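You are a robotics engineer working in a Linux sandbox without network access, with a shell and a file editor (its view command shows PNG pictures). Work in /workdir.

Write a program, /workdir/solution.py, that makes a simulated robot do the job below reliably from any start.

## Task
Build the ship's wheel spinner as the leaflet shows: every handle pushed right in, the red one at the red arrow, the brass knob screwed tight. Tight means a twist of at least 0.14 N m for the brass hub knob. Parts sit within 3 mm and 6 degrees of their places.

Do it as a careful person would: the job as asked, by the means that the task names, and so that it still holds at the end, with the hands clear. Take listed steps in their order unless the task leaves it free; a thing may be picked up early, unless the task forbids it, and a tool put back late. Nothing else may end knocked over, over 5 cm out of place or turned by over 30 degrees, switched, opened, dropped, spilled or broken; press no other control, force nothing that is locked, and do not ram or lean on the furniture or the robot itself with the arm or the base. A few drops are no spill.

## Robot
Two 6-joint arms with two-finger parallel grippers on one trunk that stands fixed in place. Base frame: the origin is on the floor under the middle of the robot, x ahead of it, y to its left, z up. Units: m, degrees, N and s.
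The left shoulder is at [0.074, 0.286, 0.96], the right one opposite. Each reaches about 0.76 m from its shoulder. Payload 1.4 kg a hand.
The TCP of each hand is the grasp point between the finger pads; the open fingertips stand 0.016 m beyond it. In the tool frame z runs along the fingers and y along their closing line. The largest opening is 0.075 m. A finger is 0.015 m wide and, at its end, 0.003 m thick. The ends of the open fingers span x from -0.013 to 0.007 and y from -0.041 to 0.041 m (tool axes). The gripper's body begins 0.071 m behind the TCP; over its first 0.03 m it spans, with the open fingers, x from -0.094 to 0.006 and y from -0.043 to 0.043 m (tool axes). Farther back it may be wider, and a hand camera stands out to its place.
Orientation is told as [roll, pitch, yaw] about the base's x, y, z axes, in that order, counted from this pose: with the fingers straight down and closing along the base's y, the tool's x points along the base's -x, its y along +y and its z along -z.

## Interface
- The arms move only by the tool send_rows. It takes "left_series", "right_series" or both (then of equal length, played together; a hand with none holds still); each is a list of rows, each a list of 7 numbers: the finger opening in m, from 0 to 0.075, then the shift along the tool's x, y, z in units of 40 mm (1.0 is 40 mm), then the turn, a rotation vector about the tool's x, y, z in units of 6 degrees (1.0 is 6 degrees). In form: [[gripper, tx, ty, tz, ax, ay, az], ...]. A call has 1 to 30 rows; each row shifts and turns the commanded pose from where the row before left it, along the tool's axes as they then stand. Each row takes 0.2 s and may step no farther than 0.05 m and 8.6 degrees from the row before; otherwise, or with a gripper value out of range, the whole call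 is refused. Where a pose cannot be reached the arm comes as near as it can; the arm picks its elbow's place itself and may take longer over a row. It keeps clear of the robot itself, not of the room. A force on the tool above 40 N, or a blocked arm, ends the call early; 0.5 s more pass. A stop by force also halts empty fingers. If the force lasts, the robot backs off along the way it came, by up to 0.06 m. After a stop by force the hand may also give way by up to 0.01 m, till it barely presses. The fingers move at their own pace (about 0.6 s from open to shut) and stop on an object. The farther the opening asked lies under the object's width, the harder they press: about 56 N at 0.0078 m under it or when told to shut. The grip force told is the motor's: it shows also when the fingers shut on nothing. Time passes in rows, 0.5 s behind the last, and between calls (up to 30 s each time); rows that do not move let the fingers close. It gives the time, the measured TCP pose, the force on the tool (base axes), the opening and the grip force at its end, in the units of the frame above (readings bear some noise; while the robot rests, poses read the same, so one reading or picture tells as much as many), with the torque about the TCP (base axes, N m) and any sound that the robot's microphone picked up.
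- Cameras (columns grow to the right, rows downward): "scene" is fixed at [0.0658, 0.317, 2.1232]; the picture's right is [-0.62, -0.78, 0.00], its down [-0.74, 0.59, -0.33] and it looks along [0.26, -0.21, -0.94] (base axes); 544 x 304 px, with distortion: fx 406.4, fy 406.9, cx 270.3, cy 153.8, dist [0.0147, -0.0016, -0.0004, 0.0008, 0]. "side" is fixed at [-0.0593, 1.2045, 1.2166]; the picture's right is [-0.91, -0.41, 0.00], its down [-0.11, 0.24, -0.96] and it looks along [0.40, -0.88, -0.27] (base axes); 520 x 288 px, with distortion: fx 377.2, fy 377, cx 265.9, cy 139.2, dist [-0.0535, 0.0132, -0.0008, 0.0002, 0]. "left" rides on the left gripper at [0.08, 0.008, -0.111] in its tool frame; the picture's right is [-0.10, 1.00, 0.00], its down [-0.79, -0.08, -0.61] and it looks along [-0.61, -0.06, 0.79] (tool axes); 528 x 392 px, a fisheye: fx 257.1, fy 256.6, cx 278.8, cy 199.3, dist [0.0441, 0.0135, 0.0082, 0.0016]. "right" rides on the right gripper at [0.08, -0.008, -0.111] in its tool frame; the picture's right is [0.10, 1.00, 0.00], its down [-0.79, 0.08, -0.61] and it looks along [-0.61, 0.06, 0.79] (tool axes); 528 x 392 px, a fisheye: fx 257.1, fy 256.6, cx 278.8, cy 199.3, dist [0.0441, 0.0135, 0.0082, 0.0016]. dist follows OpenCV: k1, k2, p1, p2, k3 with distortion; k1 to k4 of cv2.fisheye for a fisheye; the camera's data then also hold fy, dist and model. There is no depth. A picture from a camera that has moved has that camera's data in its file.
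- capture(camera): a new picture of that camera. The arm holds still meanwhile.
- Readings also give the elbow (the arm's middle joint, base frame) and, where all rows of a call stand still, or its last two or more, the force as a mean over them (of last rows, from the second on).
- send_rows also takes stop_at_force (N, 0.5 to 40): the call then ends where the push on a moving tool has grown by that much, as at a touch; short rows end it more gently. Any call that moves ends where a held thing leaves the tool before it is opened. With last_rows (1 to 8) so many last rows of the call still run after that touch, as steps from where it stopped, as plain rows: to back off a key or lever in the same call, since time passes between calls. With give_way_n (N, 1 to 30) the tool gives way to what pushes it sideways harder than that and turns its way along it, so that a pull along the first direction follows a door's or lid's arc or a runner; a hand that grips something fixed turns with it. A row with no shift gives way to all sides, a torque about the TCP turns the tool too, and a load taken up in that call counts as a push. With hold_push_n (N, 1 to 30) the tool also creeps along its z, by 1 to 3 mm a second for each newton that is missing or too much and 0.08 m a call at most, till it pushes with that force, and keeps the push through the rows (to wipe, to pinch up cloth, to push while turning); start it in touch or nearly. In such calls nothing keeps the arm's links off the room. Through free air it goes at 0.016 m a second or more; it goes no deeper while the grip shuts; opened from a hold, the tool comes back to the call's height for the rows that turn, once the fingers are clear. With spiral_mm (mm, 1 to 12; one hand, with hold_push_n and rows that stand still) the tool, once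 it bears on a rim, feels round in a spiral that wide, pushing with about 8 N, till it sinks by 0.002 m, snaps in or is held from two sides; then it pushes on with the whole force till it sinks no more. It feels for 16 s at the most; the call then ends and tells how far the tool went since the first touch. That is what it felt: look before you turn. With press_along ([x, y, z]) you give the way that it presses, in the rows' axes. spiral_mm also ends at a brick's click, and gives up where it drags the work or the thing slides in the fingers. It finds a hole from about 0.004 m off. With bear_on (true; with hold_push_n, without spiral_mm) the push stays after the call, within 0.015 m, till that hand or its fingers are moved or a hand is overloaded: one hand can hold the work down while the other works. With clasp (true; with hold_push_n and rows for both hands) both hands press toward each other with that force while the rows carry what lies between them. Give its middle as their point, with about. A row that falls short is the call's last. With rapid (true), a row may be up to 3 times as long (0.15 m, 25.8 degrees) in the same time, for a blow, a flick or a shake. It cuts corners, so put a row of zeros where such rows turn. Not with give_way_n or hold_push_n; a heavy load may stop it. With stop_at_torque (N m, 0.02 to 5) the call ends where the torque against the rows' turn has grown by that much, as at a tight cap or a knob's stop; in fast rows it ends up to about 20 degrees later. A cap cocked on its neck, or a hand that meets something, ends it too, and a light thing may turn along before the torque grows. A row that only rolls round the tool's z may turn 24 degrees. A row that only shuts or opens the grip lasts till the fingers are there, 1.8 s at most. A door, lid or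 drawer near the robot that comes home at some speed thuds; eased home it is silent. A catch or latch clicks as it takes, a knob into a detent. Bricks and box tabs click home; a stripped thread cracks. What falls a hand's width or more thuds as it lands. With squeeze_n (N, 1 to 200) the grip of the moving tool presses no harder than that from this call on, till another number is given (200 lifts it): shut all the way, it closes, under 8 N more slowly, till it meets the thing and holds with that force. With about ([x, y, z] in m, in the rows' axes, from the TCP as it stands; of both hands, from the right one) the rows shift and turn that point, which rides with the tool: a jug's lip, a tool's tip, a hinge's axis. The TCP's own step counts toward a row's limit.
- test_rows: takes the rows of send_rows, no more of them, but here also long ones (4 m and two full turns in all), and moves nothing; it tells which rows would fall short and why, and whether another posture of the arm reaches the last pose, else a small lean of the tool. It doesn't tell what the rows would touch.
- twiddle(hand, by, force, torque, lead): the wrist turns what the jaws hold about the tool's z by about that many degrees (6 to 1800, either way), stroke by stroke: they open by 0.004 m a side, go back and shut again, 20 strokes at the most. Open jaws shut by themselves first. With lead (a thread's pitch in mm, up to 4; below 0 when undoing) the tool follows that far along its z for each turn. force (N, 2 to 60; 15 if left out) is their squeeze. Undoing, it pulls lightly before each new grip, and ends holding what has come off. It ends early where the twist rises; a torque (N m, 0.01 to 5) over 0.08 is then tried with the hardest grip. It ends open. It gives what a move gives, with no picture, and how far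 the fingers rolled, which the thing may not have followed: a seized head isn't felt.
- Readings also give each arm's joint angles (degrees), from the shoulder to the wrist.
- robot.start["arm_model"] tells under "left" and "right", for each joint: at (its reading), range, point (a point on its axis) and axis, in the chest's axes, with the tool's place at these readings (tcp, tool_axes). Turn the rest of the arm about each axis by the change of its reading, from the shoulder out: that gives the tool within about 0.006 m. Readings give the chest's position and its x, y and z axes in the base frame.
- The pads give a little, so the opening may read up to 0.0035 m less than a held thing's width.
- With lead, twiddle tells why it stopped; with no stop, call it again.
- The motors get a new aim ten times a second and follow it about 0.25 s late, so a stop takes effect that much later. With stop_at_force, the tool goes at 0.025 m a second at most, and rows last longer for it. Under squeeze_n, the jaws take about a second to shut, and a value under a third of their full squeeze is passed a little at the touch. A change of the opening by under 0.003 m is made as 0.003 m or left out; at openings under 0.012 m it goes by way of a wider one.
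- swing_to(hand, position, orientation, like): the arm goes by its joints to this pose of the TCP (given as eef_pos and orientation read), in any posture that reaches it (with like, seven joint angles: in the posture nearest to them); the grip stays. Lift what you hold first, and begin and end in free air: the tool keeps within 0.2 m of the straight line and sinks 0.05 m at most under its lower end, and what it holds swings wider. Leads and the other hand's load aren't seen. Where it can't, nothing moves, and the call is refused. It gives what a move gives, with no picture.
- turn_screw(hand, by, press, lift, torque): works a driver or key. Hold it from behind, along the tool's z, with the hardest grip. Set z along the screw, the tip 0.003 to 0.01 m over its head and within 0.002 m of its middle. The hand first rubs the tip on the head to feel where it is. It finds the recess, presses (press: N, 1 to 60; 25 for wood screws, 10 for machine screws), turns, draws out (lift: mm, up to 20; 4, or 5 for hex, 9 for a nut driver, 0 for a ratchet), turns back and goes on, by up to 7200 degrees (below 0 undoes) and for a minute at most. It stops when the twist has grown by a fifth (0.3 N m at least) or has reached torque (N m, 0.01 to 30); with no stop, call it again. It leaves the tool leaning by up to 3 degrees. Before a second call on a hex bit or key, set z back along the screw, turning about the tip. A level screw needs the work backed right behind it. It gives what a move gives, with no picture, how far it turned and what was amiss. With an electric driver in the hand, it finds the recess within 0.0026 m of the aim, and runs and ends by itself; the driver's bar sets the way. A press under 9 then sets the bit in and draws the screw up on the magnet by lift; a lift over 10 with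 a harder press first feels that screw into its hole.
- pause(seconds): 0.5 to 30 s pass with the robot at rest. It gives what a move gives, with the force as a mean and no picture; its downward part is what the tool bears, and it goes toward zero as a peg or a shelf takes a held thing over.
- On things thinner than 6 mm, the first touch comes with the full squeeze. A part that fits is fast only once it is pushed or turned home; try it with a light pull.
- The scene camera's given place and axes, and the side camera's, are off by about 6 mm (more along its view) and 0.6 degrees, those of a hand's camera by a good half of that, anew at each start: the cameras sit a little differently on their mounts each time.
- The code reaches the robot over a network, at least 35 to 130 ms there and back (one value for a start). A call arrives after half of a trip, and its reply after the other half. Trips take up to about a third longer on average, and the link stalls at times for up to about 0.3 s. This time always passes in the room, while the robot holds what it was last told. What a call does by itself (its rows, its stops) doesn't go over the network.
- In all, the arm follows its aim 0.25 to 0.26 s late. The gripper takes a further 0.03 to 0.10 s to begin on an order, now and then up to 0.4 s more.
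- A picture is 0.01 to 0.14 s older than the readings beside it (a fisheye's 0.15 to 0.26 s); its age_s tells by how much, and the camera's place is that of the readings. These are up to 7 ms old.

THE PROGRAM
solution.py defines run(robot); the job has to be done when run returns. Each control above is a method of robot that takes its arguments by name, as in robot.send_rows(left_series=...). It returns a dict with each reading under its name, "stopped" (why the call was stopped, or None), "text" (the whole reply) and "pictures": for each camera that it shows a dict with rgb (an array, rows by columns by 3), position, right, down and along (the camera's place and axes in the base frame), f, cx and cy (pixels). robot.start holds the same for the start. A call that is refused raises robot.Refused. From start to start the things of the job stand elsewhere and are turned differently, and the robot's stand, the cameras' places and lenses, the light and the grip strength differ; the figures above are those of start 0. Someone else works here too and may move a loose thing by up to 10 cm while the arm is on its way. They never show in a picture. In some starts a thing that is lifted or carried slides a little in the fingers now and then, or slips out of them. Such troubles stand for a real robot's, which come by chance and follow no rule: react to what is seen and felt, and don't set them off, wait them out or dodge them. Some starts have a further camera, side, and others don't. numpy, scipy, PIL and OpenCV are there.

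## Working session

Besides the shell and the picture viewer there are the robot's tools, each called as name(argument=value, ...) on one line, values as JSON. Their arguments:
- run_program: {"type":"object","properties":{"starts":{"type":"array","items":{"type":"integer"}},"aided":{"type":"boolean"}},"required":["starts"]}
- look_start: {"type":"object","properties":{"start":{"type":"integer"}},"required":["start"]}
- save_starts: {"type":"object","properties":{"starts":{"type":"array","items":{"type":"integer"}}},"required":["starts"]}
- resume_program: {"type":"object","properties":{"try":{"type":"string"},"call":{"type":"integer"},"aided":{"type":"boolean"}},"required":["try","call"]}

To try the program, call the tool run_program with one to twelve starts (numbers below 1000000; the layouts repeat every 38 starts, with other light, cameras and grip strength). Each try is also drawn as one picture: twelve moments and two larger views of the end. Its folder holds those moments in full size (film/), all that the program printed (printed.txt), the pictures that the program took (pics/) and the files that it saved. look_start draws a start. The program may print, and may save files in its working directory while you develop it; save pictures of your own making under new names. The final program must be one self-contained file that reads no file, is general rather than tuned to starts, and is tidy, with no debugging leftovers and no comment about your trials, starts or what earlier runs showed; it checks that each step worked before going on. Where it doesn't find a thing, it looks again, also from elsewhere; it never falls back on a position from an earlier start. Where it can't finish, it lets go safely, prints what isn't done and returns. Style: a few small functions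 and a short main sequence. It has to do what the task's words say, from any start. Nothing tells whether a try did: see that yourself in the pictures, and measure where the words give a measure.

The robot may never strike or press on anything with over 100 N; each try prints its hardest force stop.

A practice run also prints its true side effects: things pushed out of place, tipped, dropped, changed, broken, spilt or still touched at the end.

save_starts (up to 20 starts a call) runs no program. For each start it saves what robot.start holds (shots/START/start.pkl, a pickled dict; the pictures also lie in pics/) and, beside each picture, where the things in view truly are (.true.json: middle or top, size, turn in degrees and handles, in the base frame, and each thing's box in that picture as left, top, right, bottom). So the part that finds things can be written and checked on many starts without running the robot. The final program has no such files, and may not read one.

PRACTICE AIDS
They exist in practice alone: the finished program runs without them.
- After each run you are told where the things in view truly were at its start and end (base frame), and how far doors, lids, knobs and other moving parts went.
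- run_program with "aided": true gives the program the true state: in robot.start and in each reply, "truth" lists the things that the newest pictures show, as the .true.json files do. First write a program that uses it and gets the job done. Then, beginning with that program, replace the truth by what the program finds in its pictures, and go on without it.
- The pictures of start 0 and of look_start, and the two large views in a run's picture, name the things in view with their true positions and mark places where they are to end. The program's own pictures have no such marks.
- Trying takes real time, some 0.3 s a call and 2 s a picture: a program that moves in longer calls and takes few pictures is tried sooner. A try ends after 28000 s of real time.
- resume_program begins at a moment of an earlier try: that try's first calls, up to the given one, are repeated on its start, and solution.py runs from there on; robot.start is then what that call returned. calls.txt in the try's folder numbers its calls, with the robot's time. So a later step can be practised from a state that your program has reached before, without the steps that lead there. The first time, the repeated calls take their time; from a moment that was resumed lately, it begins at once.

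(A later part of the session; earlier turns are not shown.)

```bash
cd /workdir; cat src/i_handles.py
```

```text
# ---------------------------------------------------------------- the handles

HANDLE_WIDTH, HANDLE_OPENING = 0.0165, 0.038
HOME = PEG_TIP - COLLAR         # how deep a peg goes
PUSH = 8                        # N
REVERSED = shift(-0.009) @ turn(Z, 180)
IN_HOLE = [0.004, 0.0005, 0.0002, 0, 1, 3]


def handle_grip(handle, lean):
    return held_pose(apply(handle, (-0.0045, 0, 0)), yaw(handle), lean) @ shift(z=-0.009)


def in_hole(wheel, depth):
    """The pose of a handle whose peg is so deep in the hole on the wheel's x axis."""
    return wheel @ shift(RIM_OUT + PEG_TIP - depth, 0, -WHEEL_THICK / 2) @ turn(Z, 180)


def find_arrow(job):
    """Takes the hole at the red arrow as the one to work on."""
    job.left.opening = OPEN
    for view in views(job.left, job.wheel, False):
        if see_spinner(job, job.left, view):
            marks = arrow_marks(view, job.wheel)
            say('marks', marks)
            if marks.max() > max(0.7, np.sort(marks)[-2] + 0.3):
                job.wheel = job.wheel @ turn(Z, 60 * np.argmax(marks))
                return
    raise Failed("the red arrow is not to be seen")


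def present_hole(job):
    """The left hand turns the hole toward the right arm, and then keeps hold of the rim."""
    hand = job.left
    for _ in range(8):
        hold = job.right.bearing(job.base) + 30
        left_to_go = (yaw(job.wheel) - hold - 150 + 12) % 360 - 12
        angle = min(range(30, 360, 60), key=lambda a: abs(wrap(yaw(job.wheel) + a - hold - min(left_to_go, 48))))
        stroke = wrap(yaw(job.wheel) + angle - hold)
        lean = easiest(LEANS, lambda lean: [(hand, above(rim_grip(seat_of(job), hold + a, -1, lean), h))
                                            for a in (0, stroke) for h in (0, 0.045)], lambda lean: 0.1 * lean)
        say('present', round(left_to_go), round(stroke), lean)

        def see(_):
            find_spinner(job, hand)
            return upright(job.wheel, DISC_TOP + WHEEL_TOP)

        hand.opening = RIM_OPENING
        wheel = approach(hand, job.wheel, lambda T: rim_grip(T, angle, -1, lean), see, [0.045])
        take(hand, rim_grip(wheel, angle, -1, lean), RIM_WIDTH)
        stroke = wrap(yaw(wheel) + angle - hold)
        hand.play([about(wheel, -a) @ hand.pose for a in np.linspace(0, stroke, int(abs(stroke) / 6) + 2)[1:]])
        job.wheel = about(wheel, -stroke) @ job.wheel
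        if not see_spinner(job, hand, hand.look()):
            raise Failed("the wheel is not to be seen in the hand")
        if abs(wrap(yaw(job.wheel) - hold - 150)) < 12:
            return
        let_go(hand, RIM_OPENING)
    raise Failed("the wheel does not turn")


def centred(held):
    """A handle's pose in the tool's axes, as the fingers line it up midway between them."""
    x, y = unit(held[:3, 0] * [1, 0, 1]), Y * np.sign(held[1, 1])
    return pose(held[:3, 3] * [1, 0, 1], np.column_stack([x, y, np.cross(x, y)]))


def stray_handle(job, colour, place, from_here=True):
    """The handle of a colour that lies about nearest to a place, or None."""
    for view in views(job.right, place, from_here):
        if any([see(job, job.right, view) for see in landmarks(job, place)[::-1]]):
            view, found = view.without(job.wheel, WHEEL_SHAPES, 3), []
            for k in range(job.handles):
                view = view.without(in_hole(job.wheel @ turn(Z, -60 * (k + 1)), HOME), HANDLE_SHAPES, 4)
            for T in search(view, upright(place, BOARD_TOP + LYING), 0.17, HANDLE, 5):
                T = along_sight(view, T, ground(job, T) + LYING)
                T, share = max((track(view, HANDLE, guess) for guess in (T, T @ REVERSED)), key=lambda f: f[1])
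                say('    stray', round(share, 2), desc(T), handle_colour(view, T))
                if share > HANDLE.enough and handle_colour(view, T) == colour:
                    found.append(T)
            if found:
                return min(found, key=lambda T: apart(T, place))


def lay_back(job, colour, empty):
    """Finds a handle that lies about and lays it into one of the empty cradles."""
    hand = job.right

    def see(*places, from_here=True):
        for place in places:
            T = stray_handle(job, colour, place, from_here)
            if T is not None:
                return T
        raise Failed(f"no {colour} handle is to be seen")

    def cost(option):
        return 0.1 * option[1] + 8 * (apart(handle @ option[0] @ shift(0.04), job.base) < RIM_OUT + 0.02)

    def grip_on(T):
        return above(handle_grip(T @ way, lean), 0.002)

    park(job.left)
    handle = see(in_hole(seat_of(job) @ turn(Z, hand.bearing(job.base) + 180), 0), job.board, from_here=False)
    way, lean, cradle = easiest(
        product((np.eye(4), REVERSED), (0, *LEANS), empty),
        lambda o: [(hand, above(handle_grip(T @ o[0], o[1]), h)) for T in (handle, job.board @ o[2]) for h in (0, 0.05)], cost)
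    say('lay back', desc(handle), yaw(way), lean)
    handle = approach(hand, handle, grip_on, see, (0.07, 0.035))
    take(hand, grip_on(handle), HANDLE_WIDTH)
    hand.held = centred(inv(hand.pose) @ handle)
    hand.move(above(hand.pose, 0.06), 0.01, 0.01)
    gaze(hand, job.board)
    for height in (0.05, 0.02, 0.001):
        see_board(job, hand, hand.look())
        hand.travel(above(job.board @ cradle, height) @ inv(hand.held), CLEAR, 0.002)
    let_go(hand, HANDLE_OPENING)


def find_handle(job, colour):
    """A cradle that holds a handle of a colour."""
    job.right.opening = HANDLE_OPENING
    for _ in range(3):
        empty = {}
        for view in views(job.right, job.board @ shift(-0.03), False):
            if see_board(job, job.right, view):
                seen = [handle_colour(view, job.board @ cradle) for cradle in CRADLES]
                say('  cradles', seen)
                if colour in seen:
                    return CRADLES[seen.index(colour)]
                empty.update({k: CRADLES[k] for k in range(6) if seen[k] == "none"})
        if empty:
            lay_back(job, colour, empty.values())
    raise Failed(f"no {colour} handle is to be had")


def handle_lean(job, handle):
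    places = (handle, in_hole(seat_of(job) @ turn(Z, job.right.bearing(job.base) + 180), HOME + 0.01))
    return easiest(LEANS[2:], lambda lean: [(job.right, above(handle_grip(T, lean), h)) for T in places for h in (0, 0.05)],
                   lambda lean: 0.3 * lean)


def pick_handle(job, colour, cradle):
    hand, lean = job.right, handle_lean(job, job.board @ cradle)
    say('handle lean', lean)

    def see(_):
        for view in views(hand, job.board):
            if see_board(job, hand, view) and handle_colour(view, job.board @ cradle) == colour:
                return job.board @ cradle
        raise Failed("a handle has left its cradle")

    handle = approach(hand, job.board @ cradle, lambda T: handle_grip(T, lean), see, (0.06, 0.025))
    take(hand, handle_grip(handle, lean), HANDLE_WIDTH)
    hand.held = centred(inv(hand.pose) @ handle)
    say('  held', desc(hand.held))
    hand.move(above(hand.pose, 0.025), 0.01, 0.008)


def see_held_handle(job, gripped):
    """Finds the hole and the handle in the hand; returns the peg's tip in the axes of the hole."""
    hand = job.right
    view = hand.look()
    handle, share = track(view, HELD_HANDLE, hand.pose @ gripped)
    say('    in hand', round(share, 2), desc(inv(gripped) @ inv(hand.pose) @ handle))
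    if share > 0.35:
        hand.held = inv(hand.pose) @ handle
    if not see_spinner(job, hand, view.without(hand.pose @ hand.held, HANDLE_SHAPES, 1), False):
        raise Failed("the base is not to be seen under the handle")
    tip = apply(inv(in_hole(job.wheel, 0)) @ hand.pose @ hand.held, (PEG_TIP, 0, 0)) - PEG_TIP * X
    say('  tip', (tip * 1e3).round(1), truly_in())
    return tip


def try_hole(job, gripped, aside):
    """Aims the peg a little aside of the hole's middle and pushes; tells whether it went in."""
    hand = job.right
    for depth, within in ((-0.015, 0.003), (-0.003, 0.0008)):
        for _ in range(6):
            hand.move(in_hole(job.wheel, depth) @ shift(0, *aside) @ inv(hand.held), within, 0.01)
            if np.hypot(*(see_held_handle(job, gripped)[1:] - aside) * (1, 0.7)) < within:
                break
    for force in (PUSH, PUSH + 2, PUSH + 4):
        hand.push(in_hole(job.wheel, 0)[:3, 0], force, 12)
        depth, _, rise = see_held_handle(job, gripped)
        say('pushed', force, round(depth * 1e3, 1), round(rise * 1e3, 1))
        if depth < 0.0025 or rise < -0.012:
            return False
        if depth > HOME - 0.0005:
            break
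    return depth > HOME - 0.004


def insert_handle(job):
    """The peg is aimed high, since it slides down under the push, and differently each time that it meets the rim."""
    hand, gripped = job.right, job.right.held
    hand.travel(above(in_hole(job.wheel, -0.04), 0.015) @ inv(gripped), TABLE + 0.075)
    see_held_handle(job, gripped)
    for aside in ((0, 2), (0, 2), (0, 3.5), (1.2, 2.5), (-1.2, 2.5), (0, 0)):
        try:
            if try_hole(job, gripped, np.array(aside) / 1000):
                job.started, hand.held = 1, None
                return
        finally:
            if hand.held is not None:
                hand.move(in_hole(job.wheel, -0.02) @ inv(hand.held), 0.005, 0.008)
        see_spinner(job, job.left, job.left.look())
        see_held_handle(job, gripped)
    raise Failed("a handle does not go into its hole")


def handle_depth(job, view):
    """How deep a handle is seen in the hole, or None."""
    handle, share = max((track(view, HANDLE, in_hole(job.wheel, depth), IN_HOLE) for depth in (HOME, HOME / 2)),
                        key=lambda found: found[1])
    depth = (inv(in_hole(job.wheel, 0)) @ handle)[0, 3]
    say('  depth', round(share, 2), round(depth * 1e3, 1), truly_in())
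    return depth if share > 0.35 else None


def push_again(job):
    """Takes hold of a handle that stands proud, and pushes harder than before."""
    hand, lean = job.right, handle_lean(job, in_hole(job.wheel, HOME))
    hand.opening = HANDLE_OPENING
    hand.travel(above(handle_grip(in_hole(job.wheel, HOME), lean), 0.045), CLEAR, 0.006)
    view = hand.look()
    depth = handle_depth(job, view) if see_spinner(job, hand, view, False) else None
    if depth is not None:
        take(hand, handle_grip(in_hole(job.wheel, depth), lean), HANDLE_WIDTH)
        hand.push(in_hole(job.wheel, 0)[:3, 0], PUSH + 4 * job.started, 10)
        job.started += 1


def check_handle(job):
    """Looks from above whether the handle is right in."""
    job.left.opening = OPEN
    for view in views(job.left, job.wheel, False):
        depth = handle_depth(job, view) if see_spinner(job, job.left, view) else None
        if depth is not None and depth < HOME - 0.0015:
            raise Failed("a handle is not right in")
        if depth is not None:
            return
    job.started = 0
    raise Failed("a handle is not in its hole")


def fit_handle(job):
    if job.started:
        present_hole(job)
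        push_again(job)
    else:
        colour = "brown" if job.handles else "red"
        cradle = find_handle(job, colour)
        present_hole(job)
        pick_handle(job, colour, cradle)
        insert_handle(job)
    let_go(job.right, HANDLE_OPENING)
    gaze(job.right, job.board @ shift(-0.03))
    let_go(job.left, RIM_OPENING)
    check_handle(job)
    job.wheel, job.handles = job.wheel @ turn(Z, 60), job.handles + 1


# ---------------------------------------------------------------- the job

def attempt(job, step):
    """Does a step; where it fails, the hands let go and stand back, and it is tried again."""
    job.fallen, job.started = None, False
    for tries_left in range(4, -1, -1):
        try:
            say('==', step.__name__)
            return step(job)
        except Failed as why:
            say('FAILED', step.__name__, why)
            if isinstance(why, Slipped):
                job.fallen = why.place
            for hand in (job.right, job.left):
                put_back(hand)
                park(hand)
            if not tries_left:
                raise


def run(robot):
    job = Job(robot)
    try:
        for step in (survey, mount_wheel, fit_knob, find_arrow, *[fit_handle] * 6):
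            attempt(job, step)
    except Failed as why:
        print("Not done:", why)
    for hand in (job.right, job.left):
        park(hand)
```

```bash
cd /workdir; cat src/a_geom.py src/b_view.py src/c_fit.py
```

```text
from collections import namedtuple
from copy import copy
from itertools import product

import cv2
import numpy as np
from numpy.linalg import inv
from scipy.ndimage import gaussian_filter1d, map_coordinates
from scipy.spatial.transform import Rotation

X, Y, Z = np.eye(3)
OPEN = 0.075


# ---------------------------------------------------------------- geometry

def pose(position=(0, 0, 0), rotation=np.eye(3)):
    T = np.eye(4)
    T[:3, :3], T[:3, 3] = rotation, position
    return T


def shift(x=0.0, y=0.0, z=0.0):
    return pose((x, y, z))


def turn(axis, degrees):
    return pose(rotation=Rotation.from_rotvec(np.radians(degrees) * np.asarray(axis, float)).as_matrix())


def above(T, height):
    return shift(z=height) @ T


def about(centre, degrees):
    """A turn about the upright through a pose."""
    return shift(*centre[:3, 3]) @ turn(Z, degrees) @ shift(*-centre[:3, 3])


def apply(T, points):
    return np.asarray(points, float) @ T[:3, :3].T + T[:3, 3]


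def apart(A, B):
    return np.hypot(*(A[:2, 3] - B[:2, 3]))


def rotvec(T):
    return Rotation.from_matrix(T[:3, :3]).as_rotvec()


def nudge(step):
    return pose(step[:3], Rotation.from_rotvec(step[3:6]).as_matrix())


def unit(v):
    return v / np.maximum(np.linalg.norm(v, axis=-1, keepdims=True), 1e-12)


def wrap(degrees, period=360.0):
    return (degrees + period / 2) % period - period / 2


def azimuth(v):
    return np.degrees(np.arctan2(v[1], v[0]))


def yaw(T):
    return azimuth(T[:3, 0])


def tilt(T):
    return np.degrees(np.arccos(np.clip(T[2, 2], -1, 1)))


def upright(T, height):
    """A pose stood level at a height."""
    return shift(*T[:2, 3], height) @ turn(Z, yaw(T))


def radial(degrees):
    a = np.radians(degrees)
    return np.stack([np.cos(a), np.sin(a), 0 * a], -1)


DOWN = turn(Y, 180)


def tool_pose(position, orientation):
    return pose(position, Rotation.from_euler("xyz", orientation, degrees=True).as_matrix()) @ DOWN


# ---------------------------------------------------------------- pictures

class View:
    """A picture with its camera, placed in the base frame as the robot reads it."""

    def __init__(self, picture):
        self.rgb = picture["rgb"].astype(np.float32)
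        axes = np.column_stack([picture[k] for k in ("right", "down", "along")])
        self.pose = pose(picture["position"], Rotation.from_matrix(axes).as_matrix())
        self.focal = np.array([picture["f"], picture.get("fy", picture["f"])])
        self.middle = np.array([picture["cx"], picture["cy"]])
        self.dist = np.asarray(picture.get("dist", np.zeros(5)), float)
        self.fisheye = picture.get("model") == "fisheye"
        self.clear = np.ones(self.rgb.shape[:2], np.float32)

    def project(self, points):
        p = apply(inv(self.pose), points)
        if self.fisheye:
            r = np.maximum(np.hypot(p[..., 0], p[..., 1]), 1e-9)
            t = np.minimum(np.arctan2(r, p[..., 2]), 1.5)
            xy = p[..., :2] * (t * np.polyval([*self.dist[3::-1], 1], t * t) / r)[..., None]
        else:
            k1, k2, p1, p2, k3 = self.dist
            x, y = np.moveaxis(p[..., :2] / np.maximum(p[..., 2:], 1e-3), -1, 0)
            r2 = np.minimum(x * x + y * y, 2.0)
            g = 1 + r2 * (k1 + r2 * (k2 + r2 * k3))
            xy = np.stack([x * g + 2 * p1 * x * y + p2 * (r2 + 2 * x * x),
                           y * g + 2 * p2 * x * y + p1 * (r2 + 2 * y * y)], -1)
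        return xy * self.focal + self.middle

    def sample(self, image, pixels):
        return map_coordinates(image, [pixels[..., 1], pixels[..., 0]], order=1, cval=0.0)

    def plan(self, centre, half, step):
        """The picture laid onto the centre pose's xy plane, and where that plane is seen."""
        line = np.arange(-round(half / step), round(half / step) + 1) * step
        x, y = np.meshgrid(line, line)
        pixels = self.project(apply(centre, np.stack([x, y, 0 * x], -1))).astype(np.float32)
        return [cv2.remap(image, pixels, None, cv2.INTER_LINEAR) for image in (self.rgb, self.clear)]

    def without(self, T, shapes, margin=2):
        """This view with some shapes masked out."""
        view = copy(self)
        view.clear = self.clear * (1 - silhouette(self, T, shapes, margin))
        return view


def redness(rgb):
    return rgb[..., 0]


def lightness(rgb):
    return 40 * np.log(rgb[..., 0] + 12)


def yellowness(rgb):
    return rgb[..., 1] - rgb[..., 2]


def warmth(rgb):
    return (rgb[..., 0] - rgb[..., 2]) / 2


def brownness(rgb):
    return rgb[..., 0] - 1.3 * rgb[..., 1]


def ratio(rgb, a, b):
    return np.log((rgb[..., a] + 8) / (rgb[..., b] + 8))


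def brassiness(rgb):
    return rgb[..., 1] - 1.7 * rgb[..., 2]


def greenness(rgb):
    return rgb[..., 1]


def liveliness(rgb):
    return rgb.max(-1) - rgb.min(-1) / 2


def circle(radius, height=0.0, first=0.0, last=360.0, count=48):
    return radial(np.linspace(first, last, count)) * radius + Z * height


def segment(a, b, count):
    return np.linspace(a, b, count)


def box(low, high):
    return np.stack(np.meshgrid(*zip(low, high)), -1).reshape(-1, 3)


def lathe(profile):
    """Corners of a turned shape about z, from (height, radius) pairs."""
    return np.vstack([circle(r, z, count=37)[:-1] for z, r in profile])


def outline(view, T, corners, gap=3.0):
    """The silhouette of a convex shape, anticlockwise as seen, with a point every `gap` pixels."""
    rays = unit(corners - apply(inv(T), view.pose[:3, 3]))
    ahead = unit(unit(rays).max(0) + unit(rays).min(0))
    right = unit(np.cross(ahead, np.eye(3)[np.argmin(abs(ahead))]))
    flat = rays @ np.column_stack([right, np.cross(right, ahead)]) / np.maximum(rays @ ahead, 0.02)[:, None]
    order = cv2.convexHull(np.float32(1000 * flat), returnPoints=False).ravel()
    order = np.r_[order, order[0]]
    way = np.r_[0, np.cumsum(np.linalg.norm(np.diff(rays[order], axis=0), axis=1))] * view.focal[0]
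    at = np.linspace(0, way[-1], max(int(way[-1] / gap), 12))
    return np.column_stack([np.interp(at, way, c) for c in corners[order].T])


def flanks(view, T, profile, count):
    """The two side edges of a shape turned about x, from (x, radius) pairs."""
    along = np.linspace(profile[0][0], profile[-1][0], count)
    radius = np.interp(along, *zip(*profile))
    eye = apply(inv(T), view.pose[:3, 3])
    half = np.arccos(np.clip((radius + np.gradient(radius, along) * (eye[0] - along)) / np.hypot(*eye[1:]), -0.5, 0.5))
    angles = [np.arctan2(eye[2], eye[1]) + side * half for side in (1, -1)]
    return [np.column_stack([along, radius * np.cos(a), radius * np.sin(a)])[::way] for a, way in zip(angles, (1, -1))]


def silhouette(view, T, shapes, margin=0):
    mask = np.zeros(view.clear.shape, np.uint8)
    for corners in shapes:
        pixels = view.project(apply(T, outline(view, T, corners)))
        cv2.fillPoly(mask, [np.round(pixels * 16).astype(np.int32)], 1, shift=4)
    grow = cv2.dilate if margin > 0 else cv2.erode
    return grow(mask, np.ones((2 * abs(margin) + 1,) * 2, np.uint8)).astype(np.float32)


def seek_edges(view, T, lines, span):
    """For each model point the strongest edge across its line.

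    A line is (points, colour measure, mask or None); the measure is higher on its left as seen.
    Returns the points, the edges' pixels, their normals, and which points have an edge.
    """
    offsets = np.arange(-span - 2, span + 2.01, 0.5)
    found = []
    for points, measure, free in lines:
        pixels = view.project(apply(T, points))
        normals = unit(np.gradient(pixels, axis=0))[:, ::-1] * [1, -1]
        across = pixels[:, None] + normals[:, None] * offsets[:, None]
        colours = np.stack([view.sample(view.rgb[..., c], across) for c in range(3)], -1)
        slope = 2 * gaussian_filter1d(measure(colours), 1.5, axis=1, order=1, mode="nearest")
        peak = np.argmax((slope * (1 - 0.4 * (offsets / span) ** 2))[:, 4:-4], axis=1) + 4
        rows = np.arange(len(peak))
        a, b, c = (slope[rows, peak + k] for k in (-1, 0, 1))
        offset = offsets[peak] + 0.5 * np.clip(0.5 * (a - c) / np.minimum(a - 2 * b + c, -1e-6), -2, 2)
        edges = pixels + normals * offset[:, None]
        clear = view.clear if free is None else view.clear * free
        seen = view.sample(clear, pixels) > 0.99
        good = (b > 2.5) & (b > 0.95 * np.maximum(a, c)) & (view.sample(view.clear, edges) > 0.99)
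        found.append((points[seen], edges[seen], normals[seen], good[seen]))
    return [np.concatenate(part) for part in zip(*found)]


# A model in a view, with its slack: how far its pose may be off along and about its own axes (m and degrees).
Body = namedtuple("Body", "view pose model slack")
FIXED = [0, 0, 0, 0, 0, 0]
FLAT = [0.01, 0.01, 0, 0, 0, 8]
LOOSE = [0.015, 0.015, 0.015, 5, 5, 8]


def fit(bodies, spans, common=FIXED):
    """Moves models onto the edges in a picture: each by its own slack, and all together by a common one.

    Returns for each its pose and the share of its visible edge points that agree with it.
    """
    view, first = bodies[0].view, bodies[0].pose
    slack = np.ravel(np.array([common] + [body.slack for body in bodies]) * np.r_[1, 1, 1, np.radians([1, 1, 1])])
    basis = np.diag(slack)[slack > 0]

    def placed(amounts):
        group, *own = map(nudge, (amounts @ basis).reshape(-1, 6))
        return [first @ group @ inv(first) @ body.pose @ step for body, step in zip(bodies, own)]

    def misses(amounts):
        pixels = view.project(np.vstack([apply(T, found[0]) for T, found in zip(placed(amounts), sought)]))
        return np.sum((pixels - edges) * normals, axis=1)

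    amounts = np.zeros(len(basis))
    for span in spans:
        lines = [body.model(body.view, T) for body, T in zip(bodies, placed(amounts))]
        sought = [seek_edges(body.view, T, own, span) for body, T, own in zip(bodies, placed(amounts), lines)]
        _, edges, normals, good = (np.concatenate(part) for part in zip(*sought))
        if good.sum() < 10:
            return [(body.pose, 0.0) for body in bodies]
        miss = misses(amounts)
        slopes = np.column_stack([(misses(amounts + e / 1000) - miss) * 1000 for e in np.eye(len(basis))])
        for _ in range(8):
            weighted = slopes.T * good / (1 + (miss / max(span / 4, 0.5)) ** 2) ** 1.5
            change = -np.linalg.solve(weighted @ slopes + np.eye(len(basis)), weighted @ miss + amounts)
            amounts, miss = amounts + change, miss + slopes @ change
    agreeing = np.split(good & (abs(miss) < 0.8), np.cumsum([len(found[0]) for found in sought])[:-1])
    return [(T, agree.sum() / max(len(agree), 0.15 * sum(len(line[0]) for line in own), 20))
            for T, agree, own in zip(placed(amounts), agreeing, lines)]
```

```bash
cd /workdir; cat src/d_models.py src/e_search.py; cat hooks.py; cat ed.py lg.py; ls exp runs | head -150
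```

```text
# ---------------------------------------------------------------- the parts

TABLE = 0.76
DISC_TOP, BOARD_TOP = TABLE + 0.016, TABLE + 0.009
WHEEL_THICK, WHEEL_TOP = 0.022, 0.046       # the top of the mounted wheel, over the disc
STUD_TOP = 0.0595
RIM_IN, RIM_OUT = 0.066, 0.086
LYING = 0.0082                              # a handle's axis over what it lies on
COLLAR, PEG_TIP = 0.016, 0.031              # along a handle, from its middle

CRADLES = [shift(x, y, 0.019) @ turn(Z, 90) for y in (0.0632, -0.0618) for x in (-0.022, -0.08, 0.036)]
BOARD_SHAPE = box((-0.12, -0.135, -0.009), (0.12, 0.135, 0))
POST = [lathe([(0, 0.0265), (0.012, 0.015)]), lathe([(0.012, 0.015), (0.024, 0.016)]),
        lathe([(0.024, 0.007), (STUD_TOP, 0.005)])]
KNOB_SHAPE = lathe([(0, 0.008), (0.005, 0.0151), (0.0163, 0.0156), (0.0211, 0.0115), (0.023, 0.004)])
BULB, NECK, PEG = (apply(turn(Y, 90), lathe(profile)) for profile in (
    [(-0.031, 0.005), (-0.024, 0.009), (-0.007, 0.0083), (0.0085, 0.0052)],
    [(0.0085, 0.0052), (0.012, 0.0075), (COLLAR, 0.0075)],
    [(COLLAR, 0.005), (0.030, 0.005), (PEG_TIP, 0.004)]))
HANDLE_SHAPES = [BULB, NECK, PEG]
RIM_HULL = lathe([(0, 0.0845), (-0.002, 0.0867), (-0.02, 0.0867), (-WHEEL_THICK, 0.0855)])
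HUB = lathe([(0, 0.022), (-WHEEL_THICK, 0.022)])
SPOKE_PROFILE = [(0.022, 0.0065), (0.027, 0.0065), (0.0315, 0.0045), (0.0445, 0.007), (0.058, 0.0045), (0.062, 0.0065)]
SPOKE_AXES = [turn(Z, a) @ shift(z=-WHEEL_THICK / 2) for a in range(0, 360, 60)]
SPOKES = [apply(axis @ turn(Y, 90), lathe(SPOKE_PROFILE)) for axis in SPOKE_AXES]
RIM = [np.vstack([circle(r, z, a, a + 20, 3) for r in (RIM_IN, RIM_OUT) for z in (0, -WHEEL_THICK)])
       for a in range(0, 360, 20)]
WHEEL_SHAPES = RIM + SPOKES + [HUB]

# A finger in the tool's axes: at each z, the x of its slanted edge and its thickness.
FINGER_Z = np.array([-62, -41, -25, -13, -1, 5, 12, 16]) / 1000
FINGER_BACK = np.array([-58, -43, -33, -25.7, -18.1, -13.3, -7.3, -3]) / 1000
FINGER_THICK = np.array([27, 19.4, 12.7, 7.7, 5.5, 4.4, 3.1, 2.5]) / 1000


def finger_edge(z, side, opening, outer):
    x = np.full(len(z), 0.006) if outer else np.interp(z, FINGER_Z, FINGER_BACK)
    return np.column_stack([x, side * (opening / 2 + outer * np.interp(z, FINGER_Z, FINGER_THICK)), z])


def gripper_shapes(opening):
    shapes = [box((-0.094, -0.06, -0.105), (0.008, 0.06, -0.061))]
    for side in (1, -1):
        for z in (FINGER_Z[:4], FINGER_Z[3:]):
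            outer = finger_edge(z, side, opening, True)
            inner = outer * [1, 0, 1] + [0, side * opening / 2, 0]
            shapes.append(np.vstack([outer, inner, finger_edge(z, side, opening, False)]))
    return shapes


def fingers_model(view, T):
    lines = []
    for side in (1, -1):
        lines.append((finger_edge(np.linspace(0.011, -0.03, 24), side, OPEN, False)[::-side], liveliness, None))
        lines.append((finger_edge(np.linspace(0.012, -0.04, 36), side, OPEN, True)[::side], liveliness, None))
    return lines


def base_model(view, T):
    """The dial's white border and the edges of its eight fields."""
    free = 1 - silhouette(view, T, POST, 2)
    lines = [(circle(0.109, count=140), redness, free)]
    for k in range(8):
        lines.append((segment(0.032 * radial(45 * k), 0.102 * radial(45 * k), 24)[::1 if k % 2 else -1], redness, free))
    return lines


def board_model(view, T):
    return [(outline(view, T, BOARD_SHAPE, 4), warmth, None)]


def hole_edge(angle):
    around = np.linspace(2 * np.pi, 0, 25)
    return apply(turn(Z, angle), np.column_stack(
        [np.full(25, RIM_OUT), 0.0054 * np.cos(around), 0.0054 * np.sin(around) - WHEEL_THICK / 2]))


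def wheel_model(view, T):
    """The outline, the brass inlay, the spokes and the holes that face the camera."""
    lines = [(outline(view, T, RIM_HULL, 6), brownness, None),
             (circle(0.080, count=120), yellowness, None), (circle(0.0735, count=120)[::-1], yellowness, None)]
    free = 1 - silhouette(view, T, RIM + [HUB, lathe([(0, 0.017), (0.035, 0.017)])], 2)
    for axis in SPOKE_AXES:
        lines += [(apply(axis, edge), brownness, free) for edge in flanks(view, T @ axis, SPOKE_PROFILE, 20)]
    eye = apply(inv(T), view.pose[:3, 3])
    for angle in range(0, 360, 60):
        if unit(eye - RIM_OUT * radial(angle)) @ radial(angle) > 0.45:
            lines.append((hole_edge(angle), lightness, None))
    return lines


def handle_model(view, T):
    bulb, neck = (1 - silhouette(view, T, [shape], 1) for shape in (BULB, NECK))
    return [(outline(view, T, BULB, 2), brownness, neck), (outline(view, T, NECK, 2), brownness, bulb)]


def held_handle_model(view, T):
    return handle_model(view, T) + [(outline(view, T, PEG, 2), warmth, 1 - silhouette(view, T, [BULB, NECK], 1))]


def knob_model(view, T):
    """The knob's outline, and the near side of its shoulder."""
    near = azimuth(apply(inv(T), view.pose[:3, 3]))
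    return [(outline(view, T, KNOB_SHAPE, 2), brassiness, None), (circle(0.0155, 0.0163, near - 55, near + 55, 16), greenness, None)]


# ---------------------------------------------------------------- searching

def match(image, seen, template, weight):
    """Normalised correlation of a template with the seen part of an image, lower where little is seen."""
    def over(a, b):
        return cv2.filter2D(np.float64(a), -1, np.float64(b), borderType=cv2.BORDER_CONSTANT)

    count = np.maximum(over(seen, weight), 1e-6)
    mean_i, mean_t = over(seen * image, weight) / count, over(seen, weight * template) / count
    spread_i = over(seen * image ** 2, weight) / count - mean_i ** 2
    spread_t = over(seen, weight * template ** 2) / count - mean_t ** 2
    both = over(seen * image, weight * template) / count - mean_i * mean_t
    return both / np.sqrt((np.abs(spread_i) + 0.004) * (np.abs(spread_t) + 1e-3)) * np.sqrt(count / max(weight.sum(), 1))


def search(view, near, reach, part, count):
    """The likeliest poses of a part within `reach` of a pose, in that pose's plane."""
    rgb, seen = view.plan(near, reach + part.size, part.step)
    image = part.tone(rgb)
    line = np.arange(-round(part.size / part.step), round(part.size / part.step) + 1) * part.step
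    grid = np.stack([*np.meshgrid(line, line), np.zeros((len(line),) * 2)], -1)
    eye = apply(inv(near), view.pose[:3, 3])
    scores = np.array([match(image, seen, *part.draw(*np.moveaxis(apply(back, grid), -1, 0)[:2], apply(back, eye)))
                       for back in (turn(Z, -a) for a in part.yaws)])
    rows, columns = (np.indices(image.shape) - len(image) // 2) * part.step
    best = np.where(np.hypot(rows, columns) <= reach, scores.max(0), -1)
    found = []
    for _ in range(count):
        at = np.unravel_index(np.argmax(best), best.shape)
        if best[at] > 0.25:
            found.append(near @ shift(columns[at], rows[at]) @ turn(Z, part.yaws[np.argmax(scores[:, at[0], at[1]])]))
        best[np.hypot(rows - rows[at], columns - columns[at]) < 0.028] = -1
    return found


def draw_base(x, y, eye):
    r, field = np.hypot(x, y), (np.degrees(np.arctan2(y, x)) // 45 % 4).astype(int)
    return np.where(r < 0.109, np.array([0.5, 1, 0.1, 1])[field], 0.05), (r > 0.035) & (r < 0.13)


def draw_board(x, y, eye):
    beyond = np.maximum(abs(x) - 0.12, abs(y) - 0.135)
    return 1.0 * (beyond < 0), abs(beyond) < 0.03


def draw_shapes(shapes, margin):
    """Draws what the shapes cover of their xy plane, seen from the eye, and a margin (mm) around it."""
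    def draw(x, y, eye):
        image = np.zeros((601, 601), np.uint8)
        for corners in shapes:
            flat = eye[:2] + (corners[:, :2] - eye[:2]) * eye[2] / np.maximum(eye[2] - corners[:, 2:], 0.01)
            cv2.fillConvexPoly(image, cv2.convexHull(np.int32(flat * 1000 + 300.5)), 1)
        at = np.int32(y * 1000 + 300.5), np.int32(x * 1000 + 300.5)
        return 1.0 * image[at], cv2.distanceTransform(1 - image, cv2.DIST_L2, 3)[at] < margin
    return draw


def dial_tone(rgb):
    return rgb[..., 0] / 200


def pine_tone(rgb):
    return np.clip(ratio(rgb, 0, 2) + 0.8, 0, 1)


def brown_tone(rgb):
    return np.clip((ratio(rgb, 0, 1) - 0.25) / 0.4, 0, 1)


def brass_tone(rgb):
    return np.clip((ratio(rgb, 1, 2) - 0.6) / 0.6, 0, 1)


# How a part is searched for (its tone, its picture, half that picture's size, its grain, its turns) and then
# fitted (its edges, the turn at which they repeat, its slack, the share of the edges that must agree).
Part = namedtuple("Part", "name tone draw size step yaws model period slack enough")
BASE = Part("base", dial_tone, draw_base, 0.13, 0.004, range(0, 180, 10), base_model, 90, LOOSE, 0.7)
BOARD = Part("handle board", pine_tone, draw_board, 0.2, 0.006, range(-30, 31, 6), board_model, 180, LOOSE, 0.6)
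WHEEL = Part("wheel", brown_tone, draw_shapes(WHEEL_SHAPES, 20), 0.14, 0.003, range(-30, 30, 6), wheel_model, 60, LOOSE, 0.5)
KNOB = Part("knob", brass_tone, draw_shapes([KNOB_SHAPE], 14), 0.07, 0.002, [0], knob_model, 360, FLAT, 0.4)
HANDLE = Part("handle", brown_tone, draw_shapes([BULB, NECK], 8), 0.05, 0.002, range(0, 360, 15), handle_model, 360, FLAT, 0.45)
HELD_HANDLE = HANDLE._replace(model=held_handle_model, slack=[0.002, 0, 0.0015, 0, 3, 0])


def track(view, part, guess, slack=None):
    """Fits a part near a guess, searching first narrowly and then more widely for its edges."""
    body = Body(view, guess, part.model, part.slack if slack is None else slack)
    return max((fit([body], spans)[0] for spans in ((5, 3, 2, 2), (16, 12, 8, 5, 3, 2, 2))), key=lambda found: found[1])


def find(view, part, near, reach, count=2):
    """The places of a part that the picture bears out, the best first: (pose, share) pairs."""
    found = []
    for T, share in sorted((track(view, part, T) for T in search(view, near, reach, part, count)), key=lambda f: -f[1]):
        if share >= part.enough and all(apart(T, other) > 0.035 for other, _ in found):
            found.append((T, share))
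    return found


def sight(view, part, near, reach=0.13):
    """The pose of a part that was last seen at `near`, or None."""
    T, share = track(view, part, near)
    if share < part.enough + 0.15:
        T, share = max([(T, share)] + find(view, part, near, reach), key=lambda found: found[1])
    say('   ', part.name, round(share, 2), desc(T))
    if share >= part.enough:
        return T @ turn(Z, part.period * round(wrap(yaw(near) - yaw(T)) / part.period))


def arrow_marks(view, T):
    """How red the wheel's inlay is over each spoke."""
    spots = np.array([apply(turn(Z, a), box((0.0735, -0.002, 0), (0.078, 0.002, 0))) for a in range(0, 360, 60)])
    return np.mean(view.sample(ratio(view.rgb, 0, 1) * view.clear, view.project(apply(T, spots))), axis=1)


def handle_colour(view, T):
    """What is seen where a handle would be at T: "red", "brown" or "none"; None if the place is hidden."""
    tone, bulb = ratio(view.rgb, 0, 1), silhouette(view, T, [BULB], -1)
    around = silhouette(view, T, [BULB], 10) - silhouette(view, T, HANDLE_SHAPES, 3)
    inside, outside = (tone[mask * view.clear > 0] for mask in (bulb, around))
    if len(inside) < max(0.7 * bulb.sum(), 40) or len(outside) < 40:
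        return None
    if np.median(inside) < np.median(outside) + 0.11:
        return "none"
    return "red" if np.median(inside) > 0.95 else "brown"


# ======== dev hooks
import pickle as _pk, time as _time, traceback as _tb
np.set_printoptions(precision=4, suppress=True, linewidth=200)
_LOG = dict(calls=[], fits=[], notes=[])
def desc(T): return f"{(T[:3,3]*1e3).round(1)} tilt {np.degrees(np.cross(Z,T[:3,2]))[:2].round(1)} yaw {azimuth(T[:3,0]):.1f}"
class _Proxy:
    def __init__(s, r): s._r = r; s.n = 0; s.start = r.start; s.Refused = r.Refused; s.last = r.start
    def __getattr__(s, k):
        f = getattr(s._r, k)
        def g(**a):
            s.n += 1
            try: r = f(**a)
            except s.Refused as e:
                say(f'  {k} REFUSED {e}'); _LOG['calls'].append((s.n, k, a, dict(text=str(e)))); raise
            _LOG['calls'].append((s.n, k, a, {x: y for x, y in r.items() if x != 'pictures'}))
            if k != 'capture': s.last = r
            else: s.truth = r.get('truth'); s.pic = s.n
            if r.get('stopped') and VERBOSE: say(f'  {k} stopped: {str(r["stopped"])[:160]}')
            return r
        return g
VERBOSE = True
_fit = fit
def fit(bodies, spans, common=FIXED):
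    res = _fit(bodies, spans, common)
    for (view, guess, model, slack), (T, q) in zip(bodies, res):
        if hasattr(view, 'tag') and getattr(model, '__name__', '') != 'fingers_model':
            _LOG['fits'].append(dict(tag=view.tag, pose=view.pose.copy(), clear=cv2.imencode('.png', np.uint8(view.clear * 255))[1], guess=guess, T=T, q=q, model=getattr(model, '__name__', '?'), joint=len(bodies) > 1))
    return res
_look = Hand.look
def _look2(self, *a, **k):
    v = _look(self, *a, **k); v.tag = (self.robot.n, self.name)
    _LOG['notes'].append(dict(tag=v.tag, pose=v.pose.copy(), tool=self.pose, read=self.read, mount=self.mount, width=self.width, truth=self.robot.truth))
    return v
Hand.look = _look2
_F = None
def say(*a):
    global _F
    if _F is None: _F = open('log.txt', 'w')
    print(f'#{_P.n}', *a, file=_F, flush=True)
_attempt = attempt
def attempt(job, step):
    _LOG.setdefault('jobs', {})[_P.n] = dict({k: v for k, v in vars(job).items() if k not in ('left', 'right')},
        **{h.name: {k: (list(v) if k == 'mounts' else copy(v)) for k, v in vars(h).items() if k != 'robot'} for h in (job.left, job.right)})
    return _attempt(job, step)
def saved_job(robot, run, n):
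    d = _pk.load(open(f'/workdir/runs/{run}/log.pkl', 'rb'))['jobs'][n]; job = Job.__new__(Job); vars(job).update(d)
    for name in ('left', 'right'):
        h = Hand.__new__(Hand); vars(h).update(d[name]); h.robot = robot; h.note(robot.start); setattr(job, name, h)
    return job
_run = run
def run(robot):
    global _P
    _P = _Proxy(robot); t = _time.process_time()
    try: _run(_P)
    except Exception: print(_tb.format_exc())
    print('calls', _P.n, 'cpu', round(_time.process_time() - t), 'robot time', _P.last.get('time_s'))
    _pk.dump(_LOG, open('log.pkl', 'wb'))

def restore(robot, run, n):
    log = _pk.load(open(f'/workdir/runs/{run}/log.pkl', 'rb')); hands = []
    model = _pk.load(open('/workdir/shots/0/start.pkl', 'rb'))
    for name in ('left', 'right'):
        note = [x for x in log['notes'] if x['tag'][1] == name and x['tag'][0] <= n][-1]
        h = Hand.__new__(Hand); h.robot, h.name = robot, name
        h.root = np.array(model["chest position"]) + np.array(model["arm_model"][name]["point"][0]) * [1, 1, 0]
        h.tilt = note['tool'][:3, :3] @ note['read'][:3, :3].T; h.offset = note['tool'][:3, 3] - note['read'][:3, 3]
        h.mount = h.told_mount = note['mount']; h.mounts = [(2, h.mount)] * 30
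        rows = [c[2][name + '_series'] for c in log['calls'] if c[0] <= n and name + '_series' in c[2]]
        h.opening = rows[-1][-1][0] if rows else OPEN
        h.note(robot.start); hands.append(h)
    return hands, log
def true(name):
    return next((t for t in _P.truth or [] if t['name'].startswith(name)), None)
def truly(name):
    t = true(name)
    return t and f"<{name[:4]} {t['centre'][0]*1e3:.0f} {t['centre'][1]*1e3:.0f} {t['centre'][2]*1e3:.0f} y{t['yaw']:.0f} t{t['tilt']}>"
def truly_in():
    w = true('ship'); H = [t for t in _P.truth or [] if 'wheel handle' in t['name']]
    if not w or not H: return ''
    d = [np.array(t['centre']) - w['centre'] for t in H]
    return '<depths ' + ' '.join(f'{117 - np.hypot(*v[:2]) * 1e3:.1f}/{v[2]*1e3:.0f}' for v in d if np.hypot(*v[:2]) < .17) + '>'

def restore_job(robot, run, n):
    "a job from the fits of a logged run, at call n"
    (L, R), log = restore(robot, run, n)
    job = Job.__new__(Job); job.left, job.right = L, R
    F = [f for f in log['fits'] if f['tag'][0] <= n]
    base, wheel = [[f for f in F if f['model'] == m and f['joint']][-1]['T'] for m in ('base_model', 'wheel_model')]
    job.base = upright(base, DISC_TOP); job.wheel = job.base @ inv(base) @ wheel
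    job.board = job.front = upright([f for f in F if f['model'] == 'board_model'][-1]['T'], BOARD_TOP)
    job.fallen, job.started, job.handles, job.knob = None, 0, 0, None
    L.held = R.held = None
    return job, log
def told():
    return ' | '.join(l[:260] for l in _P.last['text'].split('\n') if l and not l.startswith(('left', 'right', 'time', 'chest', 'truth')))
def sub(f,a,b,c=1):
    s=open('src/'+f).read(); assert a in s,(f,a); open('src/'+f,'w').write(s.replace(a,b,c))
def cut(f,a,b,new):
    "replace from a up to (not including) b (None: the end)"
    s=open('src/'+f).read(); i=s.index(a); j=len(s) if b is None else s.index(b,i); open('src/'+f,'w').write(s[:i]+new+s[j:])
# lg.py run [from to] : the log without the fit lines
import sys,glob,re
d=sorted(glob.glob('runs/'+sys.argv[1]+'*'))
a,b=(int(sys.argv[2]),int(sys.argv[3])) if len(sys.argv)>3 else (0,1e9)
pat=sys.argv[4] if len(sys.argv)>4 else r'^#\d+ (?!   )'
for r in d:
    if len(d)>1: print('--',r)
    for l in open(r+'/log.txt'):
        m=re.match(r'#(\d+)',l)
        if m and a<=int(m[1])<=b and re.search(pat,l): print(re.sub(r' +',' ',l.rstrip()).replace('[ ','[')[:190])
exp:
handle.py
insert.py
knob.py
peck.py
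screw.py
screw2.py
spiral.py
steps.py
survey.py
under.py
wheel.py

runs:
003_start3
004_start0
005_start0
006_start0
007_start0
007_start10
007_start15
007_start22
007_start26
007_start3
007_start6
007_start8
008_start0
008_start6
009_start0
010_start0
011_start0
012_start0
013_start0
014_start0
015_start0
016_start0
017_start0
018_start0
019_start0
020_start0
021_start0
022_start0
023_start0
023_start1
023_start2
023_start4
024_start0
024_start1
024_start10
024_start2
024_start22
024_start4
024_start6
024_start8
025_start0
025_start10
025_start2
025_start4
025_start6
026_start2
027_start38
027_start41
027_start44
027_start46
027_start48
027_start53
027_start60
027_start63
027_start64
027_start71
027_start72
027_start73
```

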